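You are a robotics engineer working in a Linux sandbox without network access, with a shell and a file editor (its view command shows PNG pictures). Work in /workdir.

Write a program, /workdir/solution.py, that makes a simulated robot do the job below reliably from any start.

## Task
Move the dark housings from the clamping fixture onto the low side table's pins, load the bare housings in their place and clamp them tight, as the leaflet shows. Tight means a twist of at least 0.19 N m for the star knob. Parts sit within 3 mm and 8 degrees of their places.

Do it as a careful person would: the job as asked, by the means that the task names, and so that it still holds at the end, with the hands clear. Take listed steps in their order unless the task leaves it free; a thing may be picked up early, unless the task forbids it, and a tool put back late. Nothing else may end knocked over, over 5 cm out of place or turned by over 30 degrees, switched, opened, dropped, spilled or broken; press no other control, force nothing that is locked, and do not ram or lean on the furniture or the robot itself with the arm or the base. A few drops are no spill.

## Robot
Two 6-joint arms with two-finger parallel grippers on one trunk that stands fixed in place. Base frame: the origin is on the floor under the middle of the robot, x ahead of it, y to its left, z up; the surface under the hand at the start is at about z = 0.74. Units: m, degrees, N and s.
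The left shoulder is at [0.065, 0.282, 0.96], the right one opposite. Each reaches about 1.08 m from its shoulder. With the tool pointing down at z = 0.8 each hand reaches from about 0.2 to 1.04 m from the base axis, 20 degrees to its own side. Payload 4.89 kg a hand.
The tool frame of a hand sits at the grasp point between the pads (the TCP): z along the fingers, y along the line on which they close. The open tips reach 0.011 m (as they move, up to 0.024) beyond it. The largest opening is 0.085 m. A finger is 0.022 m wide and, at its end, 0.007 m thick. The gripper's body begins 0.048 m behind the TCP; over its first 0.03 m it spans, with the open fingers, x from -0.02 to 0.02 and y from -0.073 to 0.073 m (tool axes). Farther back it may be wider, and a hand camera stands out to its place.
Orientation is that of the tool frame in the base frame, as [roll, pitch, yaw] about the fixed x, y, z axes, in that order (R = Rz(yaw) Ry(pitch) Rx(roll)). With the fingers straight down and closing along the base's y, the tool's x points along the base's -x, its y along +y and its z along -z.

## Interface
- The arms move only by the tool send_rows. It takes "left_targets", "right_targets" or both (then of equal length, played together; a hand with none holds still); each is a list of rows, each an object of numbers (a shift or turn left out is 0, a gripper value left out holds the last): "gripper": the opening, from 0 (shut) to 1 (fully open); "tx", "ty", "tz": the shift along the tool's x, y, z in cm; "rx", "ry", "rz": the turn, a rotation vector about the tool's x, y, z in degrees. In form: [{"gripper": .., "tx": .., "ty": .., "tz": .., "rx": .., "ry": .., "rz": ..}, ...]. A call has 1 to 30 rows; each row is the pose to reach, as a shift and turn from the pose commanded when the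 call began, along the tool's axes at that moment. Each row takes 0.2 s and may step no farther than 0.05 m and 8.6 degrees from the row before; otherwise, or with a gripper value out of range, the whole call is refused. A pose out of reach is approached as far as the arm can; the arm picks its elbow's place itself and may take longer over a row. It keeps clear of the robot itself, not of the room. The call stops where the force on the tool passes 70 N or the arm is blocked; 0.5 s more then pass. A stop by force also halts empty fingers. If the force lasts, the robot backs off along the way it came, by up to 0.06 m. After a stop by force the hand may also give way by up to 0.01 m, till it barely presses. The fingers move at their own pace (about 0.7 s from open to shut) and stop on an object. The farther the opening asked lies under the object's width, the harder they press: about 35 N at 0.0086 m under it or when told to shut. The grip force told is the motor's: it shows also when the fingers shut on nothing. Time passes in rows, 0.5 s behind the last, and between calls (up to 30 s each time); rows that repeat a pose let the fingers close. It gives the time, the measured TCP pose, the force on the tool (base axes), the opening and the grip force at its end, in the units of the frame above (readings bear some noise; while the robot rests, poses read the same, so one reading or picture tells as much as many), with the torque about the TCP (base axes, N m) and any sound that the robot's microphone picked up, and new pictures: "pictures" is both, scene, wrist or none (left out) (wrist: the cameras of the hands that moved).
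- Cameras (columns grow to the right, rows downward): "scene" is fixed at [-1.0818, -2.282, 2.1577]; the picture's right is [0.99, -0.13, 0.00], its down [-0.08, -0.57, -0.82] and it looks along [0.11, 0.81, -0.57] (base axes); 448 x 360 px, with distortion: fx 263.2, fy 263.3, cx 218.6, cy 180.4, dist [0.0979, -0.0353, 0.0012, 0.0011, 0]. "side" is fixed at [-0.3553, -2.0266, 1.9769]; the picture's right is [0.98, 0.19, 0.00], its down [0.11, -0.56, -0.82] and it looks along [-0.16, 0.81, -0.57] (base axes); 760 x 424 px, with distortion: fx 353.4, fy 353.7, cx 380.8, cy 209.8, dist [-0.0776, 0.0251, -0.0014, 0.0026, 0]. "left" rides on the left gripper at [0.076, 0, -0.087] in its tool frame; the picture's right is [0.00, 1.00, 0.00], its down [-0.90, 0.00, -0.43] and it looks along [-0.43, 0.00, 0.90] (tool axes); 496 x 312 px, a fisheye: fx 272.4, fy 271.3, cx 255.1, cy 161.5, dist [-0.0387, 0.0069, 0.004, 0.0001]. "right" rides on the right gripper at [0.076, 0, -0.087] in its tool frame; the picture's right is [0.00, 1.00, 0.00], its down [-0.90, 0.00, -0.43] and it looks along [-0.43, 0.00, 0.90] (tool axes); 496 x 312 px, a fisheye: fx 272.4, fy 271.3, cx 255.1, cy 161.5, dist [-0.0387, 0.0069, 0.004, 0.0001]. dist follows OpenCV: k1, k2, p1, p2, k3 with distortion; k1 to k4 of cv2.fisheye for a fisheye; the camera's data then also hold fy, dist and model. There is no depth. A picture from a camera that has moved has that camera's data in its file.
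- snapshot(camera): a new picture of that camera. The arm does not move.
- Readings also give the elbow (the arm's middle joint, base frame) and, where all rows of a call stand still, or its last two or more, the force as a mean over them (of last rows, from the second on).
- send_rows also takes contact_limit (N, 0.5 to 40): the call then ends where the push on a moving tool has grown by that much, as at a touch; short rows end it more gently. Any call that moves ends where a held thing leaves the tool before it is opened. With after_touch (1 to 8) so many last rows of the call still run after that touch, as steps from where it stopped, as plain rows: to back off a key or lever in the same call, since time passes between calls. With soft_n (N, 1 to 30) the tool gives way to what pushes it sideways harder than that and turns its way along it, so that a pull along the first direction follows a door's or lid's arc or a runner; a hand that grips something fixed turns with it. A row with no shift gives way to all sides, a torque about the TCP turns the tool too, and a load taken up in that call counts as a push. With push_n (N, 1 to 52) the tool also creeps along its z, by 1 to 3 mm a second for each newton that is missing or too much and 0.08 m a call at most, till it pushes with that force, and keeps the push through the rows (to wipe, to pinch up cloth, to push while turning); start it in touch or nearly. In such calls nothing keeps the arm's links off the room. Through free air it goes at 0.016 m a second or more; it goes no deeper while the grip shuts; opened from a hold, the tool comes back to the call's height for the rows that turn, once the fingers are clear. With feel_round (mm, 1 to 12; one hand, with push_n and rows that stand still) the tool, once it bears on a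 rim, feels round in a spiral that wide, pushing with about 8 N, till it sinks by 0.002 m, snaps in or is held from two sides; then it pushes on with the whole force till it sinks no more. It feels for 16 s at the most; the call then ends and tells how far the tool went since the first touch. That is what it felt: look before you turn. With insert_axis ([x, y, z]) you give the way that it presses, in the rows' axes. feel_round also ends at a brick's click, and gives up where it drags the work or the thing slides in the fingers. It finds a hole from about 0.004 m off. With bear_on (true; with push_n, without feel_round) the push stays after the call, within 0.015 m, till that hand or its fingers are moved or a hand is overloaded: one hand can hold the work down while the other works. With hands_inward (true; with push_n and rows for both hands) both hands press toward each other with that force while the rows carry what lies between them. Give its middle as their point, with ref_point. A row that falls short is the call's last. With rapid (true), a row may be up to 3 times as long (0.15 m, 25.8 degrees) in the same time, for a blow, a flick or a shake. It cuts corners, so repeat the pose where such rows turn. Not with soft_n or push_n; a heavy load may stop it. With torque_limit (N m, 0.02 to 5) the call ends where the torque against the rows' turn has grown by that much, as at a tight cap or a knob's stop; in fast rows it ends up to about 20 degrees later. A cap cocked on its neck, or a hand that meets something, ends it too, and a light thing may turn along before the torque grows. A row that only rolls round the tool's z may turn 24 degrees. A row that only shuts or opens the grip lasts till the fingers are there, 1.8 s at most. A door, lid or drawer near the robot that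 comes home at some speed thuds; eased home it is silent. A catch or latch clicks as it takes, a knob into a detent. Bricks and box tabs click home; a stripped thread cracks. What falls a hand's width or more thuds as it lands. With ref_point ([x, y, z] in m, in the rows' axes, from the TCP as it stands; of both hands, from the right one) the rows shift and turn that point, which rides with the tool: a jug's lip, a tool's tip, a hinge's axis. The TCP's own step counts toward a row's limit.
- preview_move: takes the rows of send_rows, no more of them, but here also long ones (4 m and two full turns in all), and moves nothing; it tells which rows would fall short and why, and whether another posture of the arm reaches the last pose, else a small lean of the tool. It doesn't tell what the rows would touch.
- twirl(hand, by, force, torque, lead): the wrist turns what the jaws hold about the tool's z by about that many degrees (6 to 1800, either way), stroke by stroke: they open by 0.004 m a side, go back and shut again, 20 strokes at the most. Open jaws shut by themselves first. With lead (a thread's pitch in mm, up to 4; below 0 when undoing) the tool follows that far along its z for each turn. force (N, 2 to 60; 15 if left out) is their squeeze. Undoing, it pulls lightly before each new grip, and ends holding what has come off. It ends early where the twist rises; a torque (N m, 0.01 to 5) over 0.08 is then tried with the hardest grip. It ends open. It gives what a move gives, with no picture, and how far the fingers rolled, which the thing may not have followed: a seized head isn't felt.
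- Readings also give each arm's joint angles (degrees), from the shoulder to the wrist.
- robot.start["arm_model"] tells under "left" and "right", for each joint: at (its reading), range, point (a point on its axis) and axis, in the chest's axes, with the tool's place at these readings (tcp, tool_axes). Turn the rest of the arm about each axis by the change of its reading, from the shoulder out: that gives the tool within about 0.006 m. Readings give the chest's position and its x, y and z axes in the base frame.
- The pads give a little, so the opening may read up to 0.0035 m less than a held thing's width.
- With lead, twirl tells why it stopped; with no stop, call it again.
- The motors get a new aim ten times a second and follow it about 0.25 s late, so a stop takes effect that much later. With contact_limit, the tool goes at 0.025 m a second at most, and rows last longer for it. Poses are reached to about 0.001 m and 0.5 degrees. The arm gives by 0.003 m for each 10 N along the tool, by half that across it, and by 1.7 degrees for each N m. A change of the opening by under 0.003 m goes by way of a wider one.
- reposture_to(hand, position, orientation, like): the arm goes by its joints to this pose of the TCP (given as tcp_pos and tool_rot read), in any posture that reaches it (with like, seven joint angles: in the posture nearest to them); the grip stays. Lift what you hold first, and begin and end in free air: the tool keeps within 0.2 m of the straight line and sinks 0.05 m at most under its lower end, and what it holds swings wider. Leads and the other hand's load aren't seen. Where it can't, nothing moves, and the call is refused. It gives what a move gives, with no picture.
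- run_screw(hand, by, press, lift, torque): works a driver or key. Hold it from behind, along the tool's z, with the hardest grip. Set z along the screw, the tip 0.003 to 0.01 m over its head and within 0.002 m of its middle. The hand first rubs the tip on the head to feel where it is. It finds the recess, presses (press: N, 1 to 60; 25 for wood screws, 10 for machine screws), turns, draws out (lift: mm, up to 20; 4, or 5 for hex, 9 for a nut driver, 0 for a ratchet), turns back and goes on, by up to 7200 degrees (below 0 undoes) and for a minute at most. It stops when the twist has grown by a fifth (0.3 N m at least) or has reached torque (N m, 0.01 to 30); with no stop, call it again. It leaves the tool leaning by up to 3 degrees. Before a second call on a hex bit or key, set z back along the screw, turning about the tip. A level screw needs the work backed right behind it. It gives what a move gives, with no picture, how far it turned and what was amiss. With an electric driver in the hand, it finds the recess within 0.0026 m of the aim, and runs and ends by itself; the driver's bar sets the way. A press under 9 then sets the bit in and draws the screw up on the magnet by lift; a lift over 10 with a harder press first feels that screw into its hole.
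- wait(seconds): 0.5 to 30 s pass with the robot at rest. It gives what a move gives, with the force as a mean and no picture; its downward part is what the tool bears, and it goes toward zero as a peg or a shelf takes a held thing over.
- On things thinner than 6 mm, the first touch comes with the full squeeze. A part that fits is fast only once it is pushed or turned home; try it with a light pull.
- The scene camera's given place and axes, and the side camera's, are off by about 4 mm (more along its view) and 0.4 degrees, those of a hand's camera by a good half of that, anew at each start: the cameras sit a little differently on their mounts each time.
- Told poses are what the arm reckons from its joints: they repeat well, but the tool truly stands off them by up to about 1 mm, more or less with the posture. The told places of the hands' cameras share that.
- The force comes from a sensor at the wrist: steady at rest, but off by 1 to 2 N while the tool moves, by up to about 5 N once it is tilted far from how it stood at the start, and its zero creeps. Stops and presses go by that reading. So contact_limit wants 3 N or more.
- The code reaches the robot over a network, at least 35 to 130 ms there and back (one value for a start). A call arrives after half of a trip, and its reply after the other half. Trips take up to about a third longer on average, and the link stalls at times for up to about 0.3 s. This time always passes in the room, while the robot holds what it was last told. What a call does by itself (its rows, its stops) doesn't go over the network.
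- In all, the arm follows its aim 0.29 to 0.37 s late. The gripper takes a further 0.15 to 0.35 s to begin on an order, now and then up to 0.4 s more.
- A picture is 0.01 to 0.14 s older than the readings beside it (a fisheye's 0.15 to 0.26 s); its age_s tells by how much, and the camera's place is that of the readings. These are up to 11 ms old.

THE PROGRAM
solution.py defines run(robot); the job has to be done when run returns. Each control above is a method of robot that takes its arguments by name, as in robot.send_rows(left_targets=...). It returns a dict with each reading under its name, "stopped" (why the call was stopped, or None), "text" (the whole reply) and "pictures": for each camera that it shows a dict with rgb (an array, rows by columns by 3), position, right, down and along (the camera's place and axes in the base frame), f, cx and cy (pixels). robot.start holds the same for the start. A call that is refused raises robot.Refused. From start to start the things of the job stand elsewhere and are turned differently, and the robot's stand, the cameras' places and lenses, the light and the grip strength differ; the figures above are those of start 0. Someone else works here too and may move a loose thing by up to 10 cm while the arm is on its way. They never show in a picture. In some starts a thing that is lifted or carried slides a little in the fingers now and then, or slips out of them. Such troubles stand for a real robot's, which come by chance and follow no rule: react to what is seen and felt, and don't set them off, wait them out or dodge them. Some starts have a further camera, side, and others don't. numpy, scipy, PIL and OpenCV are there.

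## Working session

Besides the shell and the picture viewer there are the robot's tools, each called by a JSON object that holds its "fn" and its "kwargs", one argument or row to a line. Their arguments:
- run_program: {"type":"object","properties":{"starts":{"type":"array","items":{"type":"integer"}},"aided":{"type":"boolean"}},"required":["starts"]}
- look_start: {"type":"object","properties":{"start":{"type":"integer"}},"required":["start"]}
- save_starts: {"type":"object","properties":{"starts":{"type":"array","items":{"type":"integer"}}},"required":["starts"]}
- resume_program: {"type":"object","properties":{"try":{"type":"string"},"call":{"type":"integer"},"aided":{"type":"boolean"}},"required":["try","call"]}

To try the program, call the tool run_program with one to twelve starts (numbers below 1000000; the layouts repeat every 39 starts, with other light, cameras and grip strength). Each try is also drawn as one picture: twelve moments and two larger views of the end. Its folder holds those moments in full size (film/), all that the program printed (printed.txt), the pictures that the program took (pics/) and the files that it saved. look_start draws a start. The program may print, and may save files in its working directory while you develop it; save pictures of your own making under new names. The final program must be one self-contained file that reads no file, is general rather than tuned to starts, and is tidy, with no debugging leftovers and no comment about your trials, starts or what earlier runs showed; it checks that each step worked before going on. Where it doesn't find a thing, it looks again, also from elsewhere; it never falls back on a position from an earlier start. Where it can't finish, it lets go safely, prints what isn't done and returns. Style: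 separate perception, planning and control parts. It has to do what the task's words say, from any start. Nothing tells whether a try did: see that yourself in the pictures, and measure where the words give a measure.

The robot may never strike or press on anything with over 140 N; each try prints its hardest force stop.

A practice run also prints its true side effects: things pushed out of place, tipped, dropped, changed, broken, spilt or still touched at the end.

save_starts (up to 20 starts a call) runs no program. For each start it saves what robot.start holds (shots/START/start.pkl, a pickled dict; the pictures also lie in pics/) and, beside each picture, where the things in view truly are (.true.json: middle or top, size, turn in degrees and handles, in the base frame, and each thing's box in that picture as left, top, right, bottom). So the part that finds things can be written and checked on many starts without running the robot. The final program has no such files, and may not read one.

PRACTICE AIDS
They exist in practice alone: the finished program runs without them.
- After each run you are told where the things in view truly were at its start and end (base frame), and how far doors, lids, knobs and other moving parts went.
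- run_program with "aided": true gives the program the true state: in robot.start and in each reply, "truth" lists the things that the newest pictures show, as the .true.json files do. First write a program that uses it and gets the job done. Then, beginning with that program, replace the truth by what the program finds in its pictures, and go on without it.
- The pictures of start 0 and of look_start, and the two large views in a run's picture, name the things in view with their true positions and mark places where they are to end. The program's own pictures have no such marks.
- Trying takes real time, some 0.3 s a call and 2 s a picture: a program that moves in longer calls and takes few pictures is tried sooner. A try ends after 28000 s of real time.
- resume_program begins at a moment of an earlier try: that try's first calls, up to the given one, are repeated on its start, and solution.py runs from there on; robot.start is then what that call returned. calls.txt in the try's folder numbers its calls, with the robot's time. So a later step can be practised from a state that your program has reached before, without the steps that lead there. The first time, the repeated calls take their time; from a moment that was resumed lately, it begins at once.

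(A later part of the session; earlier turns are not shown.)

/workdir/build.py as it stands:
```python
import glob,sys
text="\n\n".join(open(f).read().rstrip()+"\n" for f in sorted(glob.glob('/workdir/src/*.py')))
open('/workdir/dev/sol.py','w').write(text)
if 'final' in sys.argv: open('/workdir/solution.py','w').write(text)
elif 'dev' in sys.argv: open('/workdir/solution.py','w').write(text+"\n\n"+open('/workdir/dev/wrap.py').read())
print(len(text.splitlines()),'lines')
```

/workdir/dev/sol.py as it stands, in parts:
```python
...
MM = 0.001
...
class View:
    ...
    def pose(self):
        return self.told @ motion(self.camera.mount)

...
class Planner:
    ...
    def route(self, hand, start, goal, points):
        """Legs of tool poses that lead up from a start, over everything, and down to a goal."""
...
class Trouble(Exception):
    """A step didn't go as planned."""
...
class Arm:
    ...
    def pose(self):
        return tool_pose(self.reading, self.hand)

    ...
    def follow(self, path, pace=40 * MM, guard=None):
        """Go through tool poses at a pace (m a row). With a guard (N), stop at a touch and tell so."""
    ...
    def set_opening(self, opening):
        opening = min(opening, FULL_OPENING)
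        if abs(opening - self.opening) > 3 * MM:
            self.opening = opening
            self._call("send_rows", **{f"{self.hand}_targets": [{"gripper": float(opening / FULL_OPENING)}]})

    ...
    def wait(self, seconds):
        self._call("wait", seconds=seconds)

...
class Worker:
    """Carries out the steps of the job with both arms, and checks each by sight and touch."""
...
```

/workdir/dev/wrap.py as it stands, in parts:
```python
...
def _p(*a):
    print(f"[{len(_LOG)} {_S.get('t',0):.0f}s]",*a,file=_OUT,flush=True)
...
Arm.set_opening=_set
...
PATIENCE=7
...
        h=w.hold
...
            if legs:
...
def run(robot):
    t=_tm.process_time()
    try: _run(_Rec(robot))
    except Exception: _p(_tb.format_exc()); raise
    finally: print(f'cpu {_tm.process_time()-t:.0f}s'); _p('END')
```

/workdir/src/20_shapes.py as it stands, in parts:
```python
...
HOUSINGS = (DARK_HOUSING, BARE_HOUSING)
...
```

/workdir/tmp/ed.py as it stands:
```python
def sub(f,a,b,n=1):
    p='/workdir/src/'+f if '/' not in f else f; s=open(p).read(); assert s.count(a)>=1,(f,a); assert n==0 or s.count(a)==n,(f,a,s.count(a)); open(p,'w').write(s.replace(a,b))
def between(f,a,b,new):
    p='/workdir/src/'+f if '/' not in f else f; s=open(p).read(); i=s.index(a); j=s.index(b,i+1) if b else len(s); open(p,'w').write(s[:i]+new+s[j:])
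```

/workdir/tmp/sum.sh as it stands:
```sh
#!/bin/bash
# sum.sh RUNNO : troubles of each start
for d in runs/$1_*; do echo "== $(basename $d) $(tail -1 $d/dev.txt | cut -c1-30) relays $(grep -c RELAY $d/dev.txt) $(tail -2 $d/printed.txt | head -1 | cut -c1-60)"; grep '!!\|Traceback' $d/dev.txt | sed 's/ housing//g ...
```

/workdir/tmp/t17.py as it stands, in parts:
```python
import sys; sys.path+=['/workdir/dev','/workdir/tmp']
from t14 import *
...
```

```bash
cd /workdir
python3 - <<'E'
import sys; sys.path+=['/workdir/tmp']
from ed import *
sub('/workdir/dev/wrap.py',"def run(robot):","""_N=int(_os.getcwd().split('start')[-1]) if 'start' in _os.getcwd() else 0
PATIENCE=7
if 2000<=_N<3000:
    _R=np.random.default_rng(_N); _plan={'n':0,'housing':int(_R.integers(0,8)),'spider':1,'star knob':int(_R.random()<.6)}
    _mv=Worker._move
    def _move(w,hand,goal):
        h=w.hold
        if h and h.hand==hand:
            if h.thing.shape in HOUSINGS: go=_plan['n']==_plan['housing']; _plan['n']+=1
            else: go=_plan[h.thing.shape.name]; _plan[h.thing.shape.name]=0
            a=w.arms[hand]; legs=go and w.planner.route(hand,a.pose,goal,h.points)
            if legs:
                k=int(len(legs[1])*_R.random()**.6); a.follow(legs[0][1:]); a.follow(legs[1][:k+1])
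                a.set_opening(a.width+8*MM); a.set_opening(0.); a.wait(1)
                T=_S['truth']; T=T['things'] if isinstance(T,dict) else T
                _p('DROPPED',h.thing.shape.name,'from',a.pose[:3,3].round(3))
                raise Trouble('dropped')
        _mv(w,hand,goal)
    Worker._move=_move
def run(robot):""")
E
python3 build.py dev
```

```text
1821 lines
```

{"fn": "run_program", "kwargs": {
  "starts": [2002,2003,2004,2005,2006,2007,2008,2009,2010,2012,2013,2014],
  "aided": true
}}

```text
start 2002: the program ran to its end; ended at 1030 s after 397 calls; force stops 0; side effects: none; picture: runs/019_start2002/film.png
truly, at the start (base frame, m): small bare housing middle [0.824, -0.02, 0.782], turned -33.0 degrees; small dark housing middle [0.531, -0.26, 0.782], turned -11.0 degrees; small bare housing middle [0.742, 0.127, 0.782], turned 36.0 degrees; small dark housing middle [0.657, -0.028, 0.782], turned 132.0 degrees; small bare housing middle [0.599, 0.151, 0.782], turned 124.0 degrees; small dark housing middle [0.549, -0.064, 0.782], turned -112.0 degrees; small bare housing middle [0.813, -0.234, 0.782], turned 86.0 degrees; small dark housing middle [0.539, -0.374, 0.782], turned 169.0 degrees; clamp spider middle [0.779, 0.301, 0.75], turned 20.0 degrees; star knob middle [0.776, -0.673, 0.75], turned -47.0 degrees
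truly, at the end (base frame, m): small bare housing middle [0.625, -0.148, 0.808], turned 90.0 degrees; small dark housing middle [0.647, -0.425, 0.851], turned -90.0 degrees; small bare housing middle [0.725, -0.148, 0.808], turned 90.0 degrees; small dark housing middle [0.647, -0.543, 0.851], turned -90.0 degrees; small bare housing middle [0.725, -0.252, 0.808], turned -90.0 degrees; small dark housing middle [0.743, -0.425, 0.851], turned -90.0 degrees; small bare housing middle [0.625, -0.252, 0.808], turned -90.0 degrees; small dark housing middle [0.743, -0.543, 0.851], turned -90.0 degrees; clamp spider middle [0.675, -0.2, 0.86], turned 0.0 degrees; star knob middle [0.675, -0.2, 0.88], turned -70.0 degrees
Trouble: dropped.
Trouble: dropped.
Done: all parts are seated, and the star knob has borne a twist of 0.38 N m.
cpu 65s

start 2003: the program ran to its end; ended at 2122 s after 821 calls; force stops 0; side effects: none; picture: runs/019_start2003/film.png
truly, at the start (base frame, m): small bare housing middle [0.87, 0.253, 0.782], turned 179.0 degrees; small dark housing middle [0.549, -0.36, 0.782], turned -117.0 degrees; small bare housing middle [0.596, 0.146, 0.782], turned 170.0 degrees; small dark housing middle [0.863, -0.166, 0.782], turned -77.0 degrees; small bare housing middle [0.748, 0.089, 0.782], turned 101.0 degrees; small dark housing middle [0.546, -0.09, 0.788], turned -93.0 degrees; small bare housing middle [0.527, 0.023, 0.782], turned -21.0 degrees; small dark housing middle [0.542, -0.253, 0.79], turned 5.0 degrees; clamp spider middle [0.683, 0.316, 0.75], turned -56.0 degrees; star knob middle [0.622, -0.6, 0.75], turned 162.0 degrees
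truly, at the end (base frame, m): small bare housing middle [0.625, -0.202, 0.808], turned -90.0 degrees; small dark housing middle [0.647, -0.375, 0.851], turned -90.0 degrees; small bare housing middle [0.625, -0.098, 0.808], turned 90.0 degrees; small dark housing middle [0.743, -0.375, 0.851], turned -90.0 degrees; small bare housing middle [0.725, -0.098, 0.808], turned 90.0 degrees; small dark housing middle [0.647, -0.493, 0.851], turned -90.0 degrees; small bare housing middle [0.725, -0.202, 0.808], turned -90.0 degrees; small dark housing middle [0.743, -0.493, 0.851], turned -90.0 degrees; clamp spider middle [0.675, -0.15, 0.86], turned -87.0 degrees; star knob middle [0.528, -0.66, 0.75], turned -1.0 degrees
Trouble: the right hand didn't get through: stopped in row 11 (right hand): the held thing left the tool; the commanded pose is now the measured one.
Trouble: the dark housing isn't where it was expected.
Trouble: dropped.
Trouble: dropped.
Trouble: the bare housing isn't where it was expected.
Trouble: the spider isn't where it was expected.
Trouble: the spider isn't where it was expected.
Trouble: the bare housing isn't where it was expected.
Trouble: the spider isn't where it was expected.
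Not done: load the bare housings onto the fixture's pins; put the spider onto the post; put the star knob onto the stud; tighten the star knob.
cpu 304s

start 2004: the program ran to its end; ended at 509 s after 209 calls; force stops 0; side effects: co dark on the floor; picture: runs/019_start2004/film.png
truly, at the start (base frame, m): small bare housing middle [0.573, 0.012, 0.782], turned 95.0 degrees; small dark housing middle [0.82, -0.038, 0.782], turned 157.0 degrees; small bare housing middle [0.951, 0.015, 0.782], turned -66.0 degrees; small dark housing middle [0.817, -0.347, 0.766], turned 88.0 degrees; small bare housing middle [0.682, -0.018, 0.782], turned 99.0 degrees; small dark housing middle [0.549, -0.47, 0.782], turned -114.0 degrees; small bare housing middle [0.821, -0.178, 0.782], turned -147.0 degrees; small dark housing middle [0.548, -0.279, 0.79], turned 0.0 degrees; clamp spider middle [0.818, 0.189, 0.75], turned -82.0 degrees; star knob middle [0.846, -0.693, 0.75], turned -28.0 degrees
truly, at the end (base frame, m): small bare housing middle [0.573, 0.012, 0.782], turned 95.0 degrees; small dark housing middle [0.743, -0.475, 0.851], turned -90.0 degrees; small bare housing middle [0.951, 0.015, 0.782], turned -66.0 degrees; small dark housing middle [0.507, -0.955, 0.026], turned -51.0 degrees; small bare housing middle [0.682, -0.018, 0.782], turned 99.0 degrees; small dark housing middle [0.647, -0.475, 0.851], turned -90.0 degrees; small bare housing middle [0.821, -0.178, 0.782], turned -147.0 degrees; small dark housing middle [0.743, -0.593, 0.851], turned -90.0 degrees; clamp spider middle [0.818, 0.189, 0.75], turned -82.0 degrees; star knob middle [0.846, -0.693, 0.75], turned -28.0 degrees
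Trouble: dropped.
Trouble: no grip on the dark housing is free.
Trouble: no grip on the dark housing is free.
Trouble: no grip on the dark housing is free.
Trouble: no grip on the dark housing is free.
Not done: move the dark housings onto the side table's pins; load the bare housings onto the fixture's pins; put the spider onto the post; put the star knob onto the stud; tighten the star knob.
cpu 45s

start 2005: the program ran to its end; ended at 656 s after 251 calls; force stops 0; side effects: none; picture: runs/019_start2005/film.png
truly, at the start (base frame, m): small bare housing middle [0.742, -0.031, 0.782], turned -94.0 degrees; small dark housing middle [0.474, 0.069, 0.782], turned 72.0 degrees; small bare housing middle [0.787, 0.138, 0.782], turned -69.0 degrees; small dark housing middle [0.44, -0.182, 0.782], turned -109.0 degrees; small bare housing middle [0.666, 0.111, 0.782], turned 9.0 degrees; small dark housing middle [0.525, -0.048, 0.808], turned 90.0 degrees; small bare housing middle [0.449, 0.202, 0.782], turned -101.0 degrees; small dark housing middle [0.564, -0.209, 0.796], turned -87.0 degrees; clamp spider middle [0.733, 0.298, 0.75], turned 28.0 degrees; star knob middle [0.746, -0.34, 0.75], turned -38.0 degrees; leaflet middle [0.904, -0.167, 0.873], turned -92.0 degrees
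truly, at the end (base frame, m): small bare housing middle [0.742, -0.031, 0.782], turned -94.0 degrees; small dark housing middle [0.643, -0.443, 0.851], turned -90.0 degrees; small bare housing middle [0.787, 0.138, 0.782], turned -69.0 degrees; small dark housing middle [0.643, -0.325, 0.851], turned -90.0 degrees; small bare housing middle [0.666, 0.111, 0.782], turned 9.0 degrees; small dark housing middle [0.209, -0.35, 0.766], turned 171.0 degrees; small bare housing middle [0.449, 0.202, 0.782], turned -101.0 degrees; small dark housing middle [0.547, -0.443, 0.851], turned -90.0 degrees; clamp spider middle [0.733, 0.298, 0.75], turned 28.0 degrees; star knob middle [0.804, -0.631, 0.75], turned -141.0 degrees
Trouble: dropped.
Trouble: dropped.
Trouble: no grip on the dark housing is free.
Trouble: no grip on the dark housing is free.
Trouble: no grip on the dark housing is free.
Trouble: no grip on the dark housing is free.
Trouble: no grip on the dark housing is free.
Trouble: no grip on the dark housing is free.
Not done: move the dark housings onto the side table's pins; load the bare housings onto the fixture's pins; put the spider onto the post; put the star knob onto the stud; tighten the star knob.
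cpu 80s

start 2006: the program ran to its end; ended at 1687 s after 757 calls; force stops 0; side effects: none; picture: runs/019_start2006/film.png
truly, at the start (base frame, m): small bare housing middle [0.771, -0.062, 0.782], turned 12.0 degrees; small dark housing middle [0.777, -0.241, 0.782], turned 2.0 degrees; small bare housing middle [0.749, 0.181, 0.782], turned -165.0 degrees; small dark housing middle [0.782, -0.469, 0.782], turned -139.0 degrees; small bare housing middle [0.576, -0.077, 0.782], turned 175.0 degrees; small dark housing middle [0.482, -0.196, 0.782], turned 13.0 degrees; small bare housing middle [0.618, 0.033, 0.782], turned -173.0 degrees; small dark housing middle [0.761, -0.386, 0.788], turned -3.0 degrees; clamp spider middle [0.516, 0.178, 0.75], turned 142.0 degrees; star knob middle [0.674, -0.681, 0.75], turned 170.0 degrees
truly, at the end (base frame, m): small bare housing middle [0.675, -0.302, 0.808], turned -90.0 degrees; small dark housing middle [0.597, -0.593, 0.851], turned -90.0 degrees; small bare housing middle [0.575, -0.302, 0.808], turned -90.0 degrees; small dark housing middle [0.597, -0.475, 0.851], turned -90.0 degrees; small bare housing middle [0.575, -0.198, 0.808], turned 90.0 degrees; small dark housing middle [0.693, -0.475, 0.851], turned -90.0 degrees; small bare housing middle [0.675, -0.198, 0.808], turned 90.0 degrees; small dark housing middle [0.693, -0.593, 0.851], turned -90.0 degrees; clamp spider middle [0.626, -0.25, 0.86], turned 90.0 degrees; star knob middle [0.625, -0.25, 0.88], turned 90.0 degrees
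Trouble: dropped.
Trouble: there is no room to grip the dark housing.
Trouble: the dark housing doesn't go onto its seat.
Trouble: the dark housing doesn't go onto its seat.
Trouble: the dark housing doesn't go onto its seat.
Trouble: the dark housing isn't where it was expected.
Trouble: dropped.
Trouble: dropped.
Done: all parts are seated, and the star knob has borne a twist of 0.38 N m.
cpu 126s

start 2007: the program ran to its end; ended at 905 s after 461 calls; force stops 0; side effects: none; picture: runs/019_start2007/film.png
truly, at the start (base frame, m): small bare housing middle [0.89, 0.031, 0.782], turned 16.0 degrees; small dark housing middle [0.604, -0.365, 0.782], turned -165.0 degrees; small bare housing middle [0.836, 0.166, 0.782], turned 176.0 degrees; small dark housing middle [0.889, -0.287, 0.782], turned -66.0 degrees; small bare housing middle [0.866, -0.116, 0.782], turned -45.0 degrees; small dark housing middle [0.581, -0.229, 0.782], turned 165.0 degrees; small bare housing middle [0.567, 0.009, 0.782], turned -147.0 degrees; small dark housing middle [0.723, -0.25, 0.796], turned -156.0 degrees; clamp spider middle [0.638, 0.216, 0.75], turned -6.0 degrees; star knob middle [0.597, -0.66, 0.75], turned -133.0 degrees
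truly, at the end (base frame, m): small bare housing middle [0.89, 0.031, 0.782], turned 16.0 degrees; small dark housing middle [0.697, -0.375, 0.851], turned -90.0 degrees; small bare housing middle [0.836, 0.166, 0.782], turned 176.0 degrees; small dark housing middle [0.533, -0.48, 0.782], turned 29.0 degrees; small bare housing middle [0.866, -0.116, 0.782], turned -45.0 degrees; small dark housing middle [0.793, -0.375, 0.851], turned -90.0 degrees; small bare housing middle [0.567, 0.009, 0.782], turned -147.0 degrees; small dark housing middle [0.793, -0.493, 0.851], turned -90.0 degrees; clamp spider middle [0.638, 0.216, 0.75], turned -6.0 degrees; star knob middle [0.616, -0.667, 0.75], turned -113.0 degrees
Trouble: dropped.
Trouble: the right hand didn't get through: stopped in row 7 (right hand): the held thing left the tool; the commanded pose is now the measured one.
Trouble: the dark housing doesn't go onto its seat.
Trouble: the dark housing doesn't go onto its seat.
Trouble: the dark housing doesn't go onto its seat.
Not done: move the dark housings onto the side table's pins; load the bare housings onto the fixture's pins; put the spider onto the post; put the star knob onto the stud; tighten the star knob.
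cpu 84s

start 2008: the program ran to its end; ended at 1479 s after 712 calls; force stops 0; side effects: none; picture: runs/019_start2008/film.png
truly, at the start (base frame, m): small bare housing middle [0.784, 0.034, 0.782], turned -18.0 degrees; small dark housing middle [0.725, -0.098, 0.808], turned 90.0 degrees; small bare housing middle [0.496, 0.253, 0.782], turned 75.0 degrees; small dark housing middle [0.823, -0.283, 0.782], turned 161.0 degrees; small bare housing middle [0.496, -0.005, 0.782], turned -36.0 degrees; small dark housing middle [0.849, -0.097, 0.782], turned -179.0 degrees; small bare housing middle [0.654, 0.133, 0.782], turned -39.0 degrees; small dark housing middle [0.519, -0.31, 0.766], turned -79.0 degrees; clamp spider middle [0.753, 0.295, 0.75], turned -46.0 degrees; star knob middle [0.504, -0.574, 0.75], turned 63.0 degrees
truly, at the end (base frame, m): small bare housing middle [0.625, -0.202, 0.808], turned -90.0 degrees; small dark housing middle [0.743, -0.493, 0.851], turned -90.0 degrees; small bare housing middle [0.725, -0.202, 0.808], turned -91.0 degrees; small dark housing middle [0.647, -0.375, 0.851], turned -90.0 degrees; small bare housing middle [0.442, -0.087, 0.782], turned 30.0 degrees; small dark housing middle [0.743, -0.375, 0.851], turned -90.0 degrees; small bare housing middle [0.725, -0.098, 0.808], turned 90.0 degrees; small dark housing middle [0.647, -0.493, 0.851], turned -90.0 degrees; clamp spider middle [0.753, 0.295, 0.75], turned -46.0 degrees; star knob middle [0.504, -0.574, 0.75], turned 63.0 degrees
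Trouble: dropped.
Trouble: the bare housing isn't where it was expected.
Trouble: the bare housing isn't where it was expected.
Trouble: the bare housing isn't where it was expected.
Trouble: the bare housing doesn't go onto its seat.
Trouble: the bare housing doesn't go onto its seat.
Trouble: the bare housing doesn't go onto its seat.
Trouble: the bare housing doesn't go onto its seat.
Not done: load the bare housings onto the fixture's pins; put the spider onto the post; put the star knob onto the stud; tighten the star knob.
cpu 117s

start 2009: the program ran to its end; ended at 1074 s after 399 calls; force stops 0; side effects: none; picture: runs/019_start2009/film.png
truly, at the start (base frame, m): small bare housing middle [0.484, 0.04, 0.782], turned 61.0 degrees; small dark housing middle [0.728, -0.193, 0.782], turned 130.0 degrees; small bare housing middle [0.801, 0.148, 0.782], turned 161.0 degrees; small dark housing middle [0.707, -0.05, 0.79], turned -178.0 degrees; small bare housing middle [0.408, -0.089, 0.782], turned -47.0 degrees; small dark housing middle [0.44, -0.188, 0.79], turned -179.0 degrees; small bare housing middle [0.671, 0.132, 0.782], turned 45.0 degrees; small dark housing middle [0.447, -0.355, 0.782], turned 107.0 degrees; clamp spider middle [0.67, 0.327, 0.75], turned 178.0 degrees; star knob middle [0.488, -0.671, 0.75], turned -45.0 degrees
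truly, at the end (base frame, m): small bare housing middle [0.525, -0.202, 0.808], turned -90.0 degrees; small dark housing middle [0.643, -0.375, 0.851], turned -90.0 degrees; small bare housing middle [0.525, -0.098, 0.808], turned 90.0 degrees; small dark housing middle [0.643, -0.493, 0.851], turned -90.0 degrees; small bare housing middle [0.625, -0.098, 0.808], turned 90.0 degrees; small dark housing middle [0.547, -0.493, 0.851], turned -90.0 degrees; small bare housing middle [0.625, -0.202, 0.808], turned -90.0 degrees; small dark housing middle [0.547, -0.375, 0.851], turned -90.0 degrees; clamp spider middle [0.575, -0.15, 0.86], turned -180.0 degrees; star knob middle [0.575, -0.15, 0.88], turned -30.0 degrees
Trouble: the bare housing isn't where it was expected.
Trouble: dropped.
Trouble: dropped.
Done: all parts are seated, and the star knob has borne a twist of 0.38 N m.
cpu 69s

start 2010: the program ran to its end; ended at 1287 s after 510 calls; force stops 0; side effects: none; picture: runs/019_start2010/film.png
truly, at the start (base frame, m): small bare housing middle [0.745, 0.017, 0.782], turned 33.0 degrees; small dark housing middle [0.758, -0.14, 0.782], turned -104.0 degrees; small bare housing middle [0.777, 0.212, 0.782], turned 178.0 degrees; small dark housing middle [0.781, -0.368, 0.782], turned -91.0 degrees; small bare housing middle [0.496, -0.033, 0.782], turned -11.0 degrees; small dark housing middle [0.473, -0.122, 0.766], turned 74.0 degrees; small bare housing middle [0.576, 0.052, 0.782], turned -1.0 degrees; small dark housing middle [0.511, -0.418, 0.782], turned -44.0 degrees; clamp spider middle [0.563, 0.221, 0.75], turned 90.0 degrees; star knob middle [0.472, -0.678, 0.75], turned 112.0 degrees
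truly, at the end (base frame, m): small bare housing middle [0.575, -0.252, 0.808], turned -90.0 degrees; small dark housing middle [0.693, -0.425, 0.851], turned -90.0 degrees; small bare housing middle [0.575, -0.148, 0.808], turned 90.0 degrees; small dark housing middle [0.597, -0.425, 0.851], turned -90.0 degrees; small bare housing middle [0.675, -0.148, 0.808], turned 90.0 degrees; small dark housing middle [0.597, -0.543, 0.851], turned -90.0 degrees; small bare housing middle [0.675, -0.252, 0.808], turned -90.0 degrees; small dark housing middle [0.693, -0.543, 0.851], turned -90.0 degrees; clamp spider middle [0.625, -0.2, 0.86], turned 0.0 degrees; star knob middle [0.625, -0.2, 0.88], turned -120.0 degrees
Trouble: dropped.
Trouble: dropped.
Trouble: dropped.
Done: all parts are seated, and the star knob has borne a twist of 0.38 N m.
cpu 88s

start 2012: the program ran to its end; ended at 1946 s after 840 calls; force stops 0; side effects: none; picture: runs/019_start2012/film.png
truly, at the start (base frame, m): small bare housing middle [0.608, 0.025, 0.782], turned 17.0 degrees; small dark housing middle [0.769, -0.083, 0.782], turned -95.0 degrees; small bare housing middle [0.782, 0.036, 0.782], turned 79.0 degrees; small dark housing middle [0.57, -0.399, 0.766], turned 88.0 degrees; small bare housing middle [0.889, -0.204, 0.782], turned -85.0 degrees; small dark housing middle [0.872, -0.365, 0.766], turned -89.0 degrees; small bare housing middle [0.568, -0.158, 0.782], turned -126.0 degrees; small dark housing middle [0.878, -0.508, 0.782], turned 119.0 degrees; clamp spider middle [0.836, 0.204, 0.75], turned -36.0 degrees; star knob middle [0.759, -0.763, 0.75], turned 4.0 degrees
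truly, at the end (base frame, m): small bare housing middle [0.775, -0.248, 0.808], turned 90.0 degrees; small dark housing middle [0.793, -0.525, 0.851], turned -90.0 degrees; small bare housing middle [0.675, -0.248, 0.808], turned 90.0 degrees; small dark housing middle [0.697, -0.525, 0.851], turned -90.0 degrees; small bare housing middle [0.675, -0.352, 0.808], turned -91.0 degrees; small dark housing middle [0.697, -0.643, 0.851], turned -90.0 degrees; small bare housing middle [0.775, -0.352, 0.808], turned -90.0 degrees; small dark housing middle [0.793, -0.643, 0.851], turned -90.0 degrees; clamp spider middle [0.725, -0.3, 0.86], turned 179.0 degrees; star knob middle [0.682, -0.445, 0.757], turned -18.0 degrees
Trouble: dropped.
Trouble: dropped.
Trouble: dropped.
Trouble: the star knob isn't where it was expected.
Trouble: no grip on the star knob is free.
Trouble: the star knob isn't where it was expected.
Trouble: no grip on the star knob is free.
Trouble: no star knob is in sight.
Trouble: the star knob isn't where it was expected.
Not done: put the star knob onto the stud; tighten the star knob.
cpu 134s

start 2013: the program ran to its end; ended at 2406 s after 1006 calls; force stops 0; side effects: none; picture: runs/019_start2013/film.png
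truly, at the start (base frame, m): small bare housing middle [0.625, -0.073, 0.782], turned -31.0 degrees; small dark housing middle [0.73, -0.302, 0.782], turned -69.0 degrees; small bare housing middle [0.865, 0.008, 0.782], turned -108.0 degrees; small dark housing middle [0.566, -0.341, 0.796], turned 77.0 degrees; small bare housing middle [0.442, -0.096, 0.782], turned -179.0 degrees; small dark housing middle [0.42, -0.269, 0.766], turned -55.0 degrees; small bare housing middle [0.548, 0.031, 0.782], turned -13.0 degrees; small dark housing middle [0.419, -0.391, 0.766], turned -49.0 degrees; clamp spider middle [0.729, 0.089, 0.75], turned -68.0 degrees; star knob middle [0.626, -0.73, 0.75], turned -100.0 degrees
truly, at the end (base frame, m): small bare housing middle [0.625, -0.302, 0.808], turned -90.0 degrees; small dark housing middle [0.643, -0.475, 0.851], turned -90.0 degrees; small bare housing middle [0.525, -0.198, 0.808], turned 89.0 degrees; small dark housing middle [0.643, -0.593, 0.851], turned -90.0 degrees; small bare housing middle [0.525, -0.302, 0.808], turned -90.0 degrees; small dark housing middle [0.547, -0.593, 0.851], turned -91.0 degrees; small bare housing middle [0.625, -0.198, 0.808], turned 90.0 degrees; small dark housing middle [0.547, -0.475, 0.851], turned -90.0 degrees; clamp spider middle [0.575, -0.25, 0.849], turned -90.0 degrees; star knob middle [0.58, -0.321, 0.771], turned 77.0 degrees
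Trouble: dropped.
Trouble: the bare housing isn't where it was expected.
Trouble: dropped.
Trouble: dropped.
Trouble: no star knob is in sight.
Trouble: the star knob isn't where it was expected.
Trouble: no star knob is in sight.
Trouble: no star knob is in sight.
Trouble: no grip on the star knob is free.
Trouble: no star knob is in sight.
Not done: put the star knob onto the stud; tighten the star knob.
cpu 169s

start 2014: the program ran to its end; ended at 456 s after 181 calls; force stops 0; side effects: none; picture: runs/019_start2014/film.png
truly, at the start (base frame, m): small bare housing middle [0.833, 0.006, 0.782], turned -8.0 degrees; small dark housing middle [0.725, -0.098, 0.808], turned 90.0 degrees; small bare housing middle [0.782, 0.111, 0.782], turned 59.0 degrees; small dark housing middle [0.725, -0.202, 0.808], turned -90.0 degrees; small bare housing middle [0.552, -0.109, 0.782], turned 68.0 degrees; small dark housing middle [0.847, -0.2, 0.782], turned 27.0 degrees; small bare housing middle [0.505, 0.052, 0.782], turned 168.0 degrees; small dark housing middle [0.825, -0.332, 0.782], turned -91.0 degrees; clamp spider middle [0.825, 0.282, 0.75], turned -5.0 degrees; star knob middle [0.46, -0.239, 0.75], turned -53.0 degrees
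truly, at the end (base frame, m): small bare housing middle [0.833, 0.006, 0.782], turned -8.0 degrees; small dark housing middle [0.743, -0.493, 0.851], turned -90.0 degrees; small bare housing middle [0.782, 0.111, 0.782], turned 59.0 degrees; small dark housing middle [0.647, -0.493, 0.851], turned -90.0 degrees; small bare housing middle [0.552, -0.109, 0.782], turned 68.0 degrees; small dark housing middle [0.743, -0.375, 0.851], turned -90.0 degrees; small bare housing middle [0.505, 0.052, 0.782], turned 168.0 degrees; small dark housing middle [0.883, 0.056, 0.766], turned 58.0 degrees; clamp spider middle [0.825, 0.282, 0.75], turned -5.0 degrees; star knob middle [0.46, -0.239, 0.75], turned -53.0 degrees
Trouble: dropped.
Trouble: no grip on the dark housing is free.
Trouble: no grip on the dark housing is free.
Trouble: no grip on the dark housing is free.
Trouble: no grip on the dark housing is free.
Trouble: no grip on the dark housing is free.
Trouble: no grip on the dark housing is free.
Not done: move the dark housings onto the side table's pins; load the bare housings onto the fixture's pins; put the spider onto the post; put the star knob onto the stud; tighten the star knob.
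cpu 47s
```

```bash
cd /workdir; ls runs | tail -20; cat tmp/sum.sh tmp/v.sh; wc -l src/*
```

```text
016_start1062
016_start1063
016_start1064
016_start1065
017_start1053
017_start1054
017_start1059
018_start1059
019_start2002
019_start2003
019_start2004
019_start2005
019_start2006
019_start2007
019_start2008
019_start2009
019_start2010
019_start2012
019_start2013
019_start2014
#!/bin/bash
# sum.sh RUNNO : troubles of each start
for d in runs/$1_*; do echo "== $(basename $d) $(tail -1 $d/dev.txt | cut -c1-30) relays $(grep -c RELAY $d/dev.txt) $(tail -2 $d/printed.txt | head -1 | cut -c1-60)"; grep '!!\|Traceback' $d/dev.txt | sed 's/ housing//g; s/; the commanded.*//' | cut -c1-140 | head -${2:-8}; done
#!/bin/bash
# v.sh RUN FROM TO : compact dev log between call numbers
awk -v a=${2:-0} -v b=${3:-99999} '{n=substr($1,2)+0; if(n>=a&&n<=b||substr($1,1,1)!="[") print}' runs/$1/dev.txt | sed 's/ housing//g; s/stopped in row \([0-9]*\) (\(right\|left\) hand): the force on the tool changed by as m[a-z]*/r\1/; s/  */ /g; s/ gone \[\]//' | cut -c1-175
   27 src/00_head.py
   97 src/10_geometry.py
  276 src/20_shapes.py
  102 src/30_views.py
  195 src/32_fitting.py
  205 src/34_scene.py
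  101 src/40_kinematics.py
   58 src/42_grips.py
  238 src/44_planner.py
   90 src/50_control.py
  290 src/52_worker.py
  120 src/60_job.py
 1799 total
```

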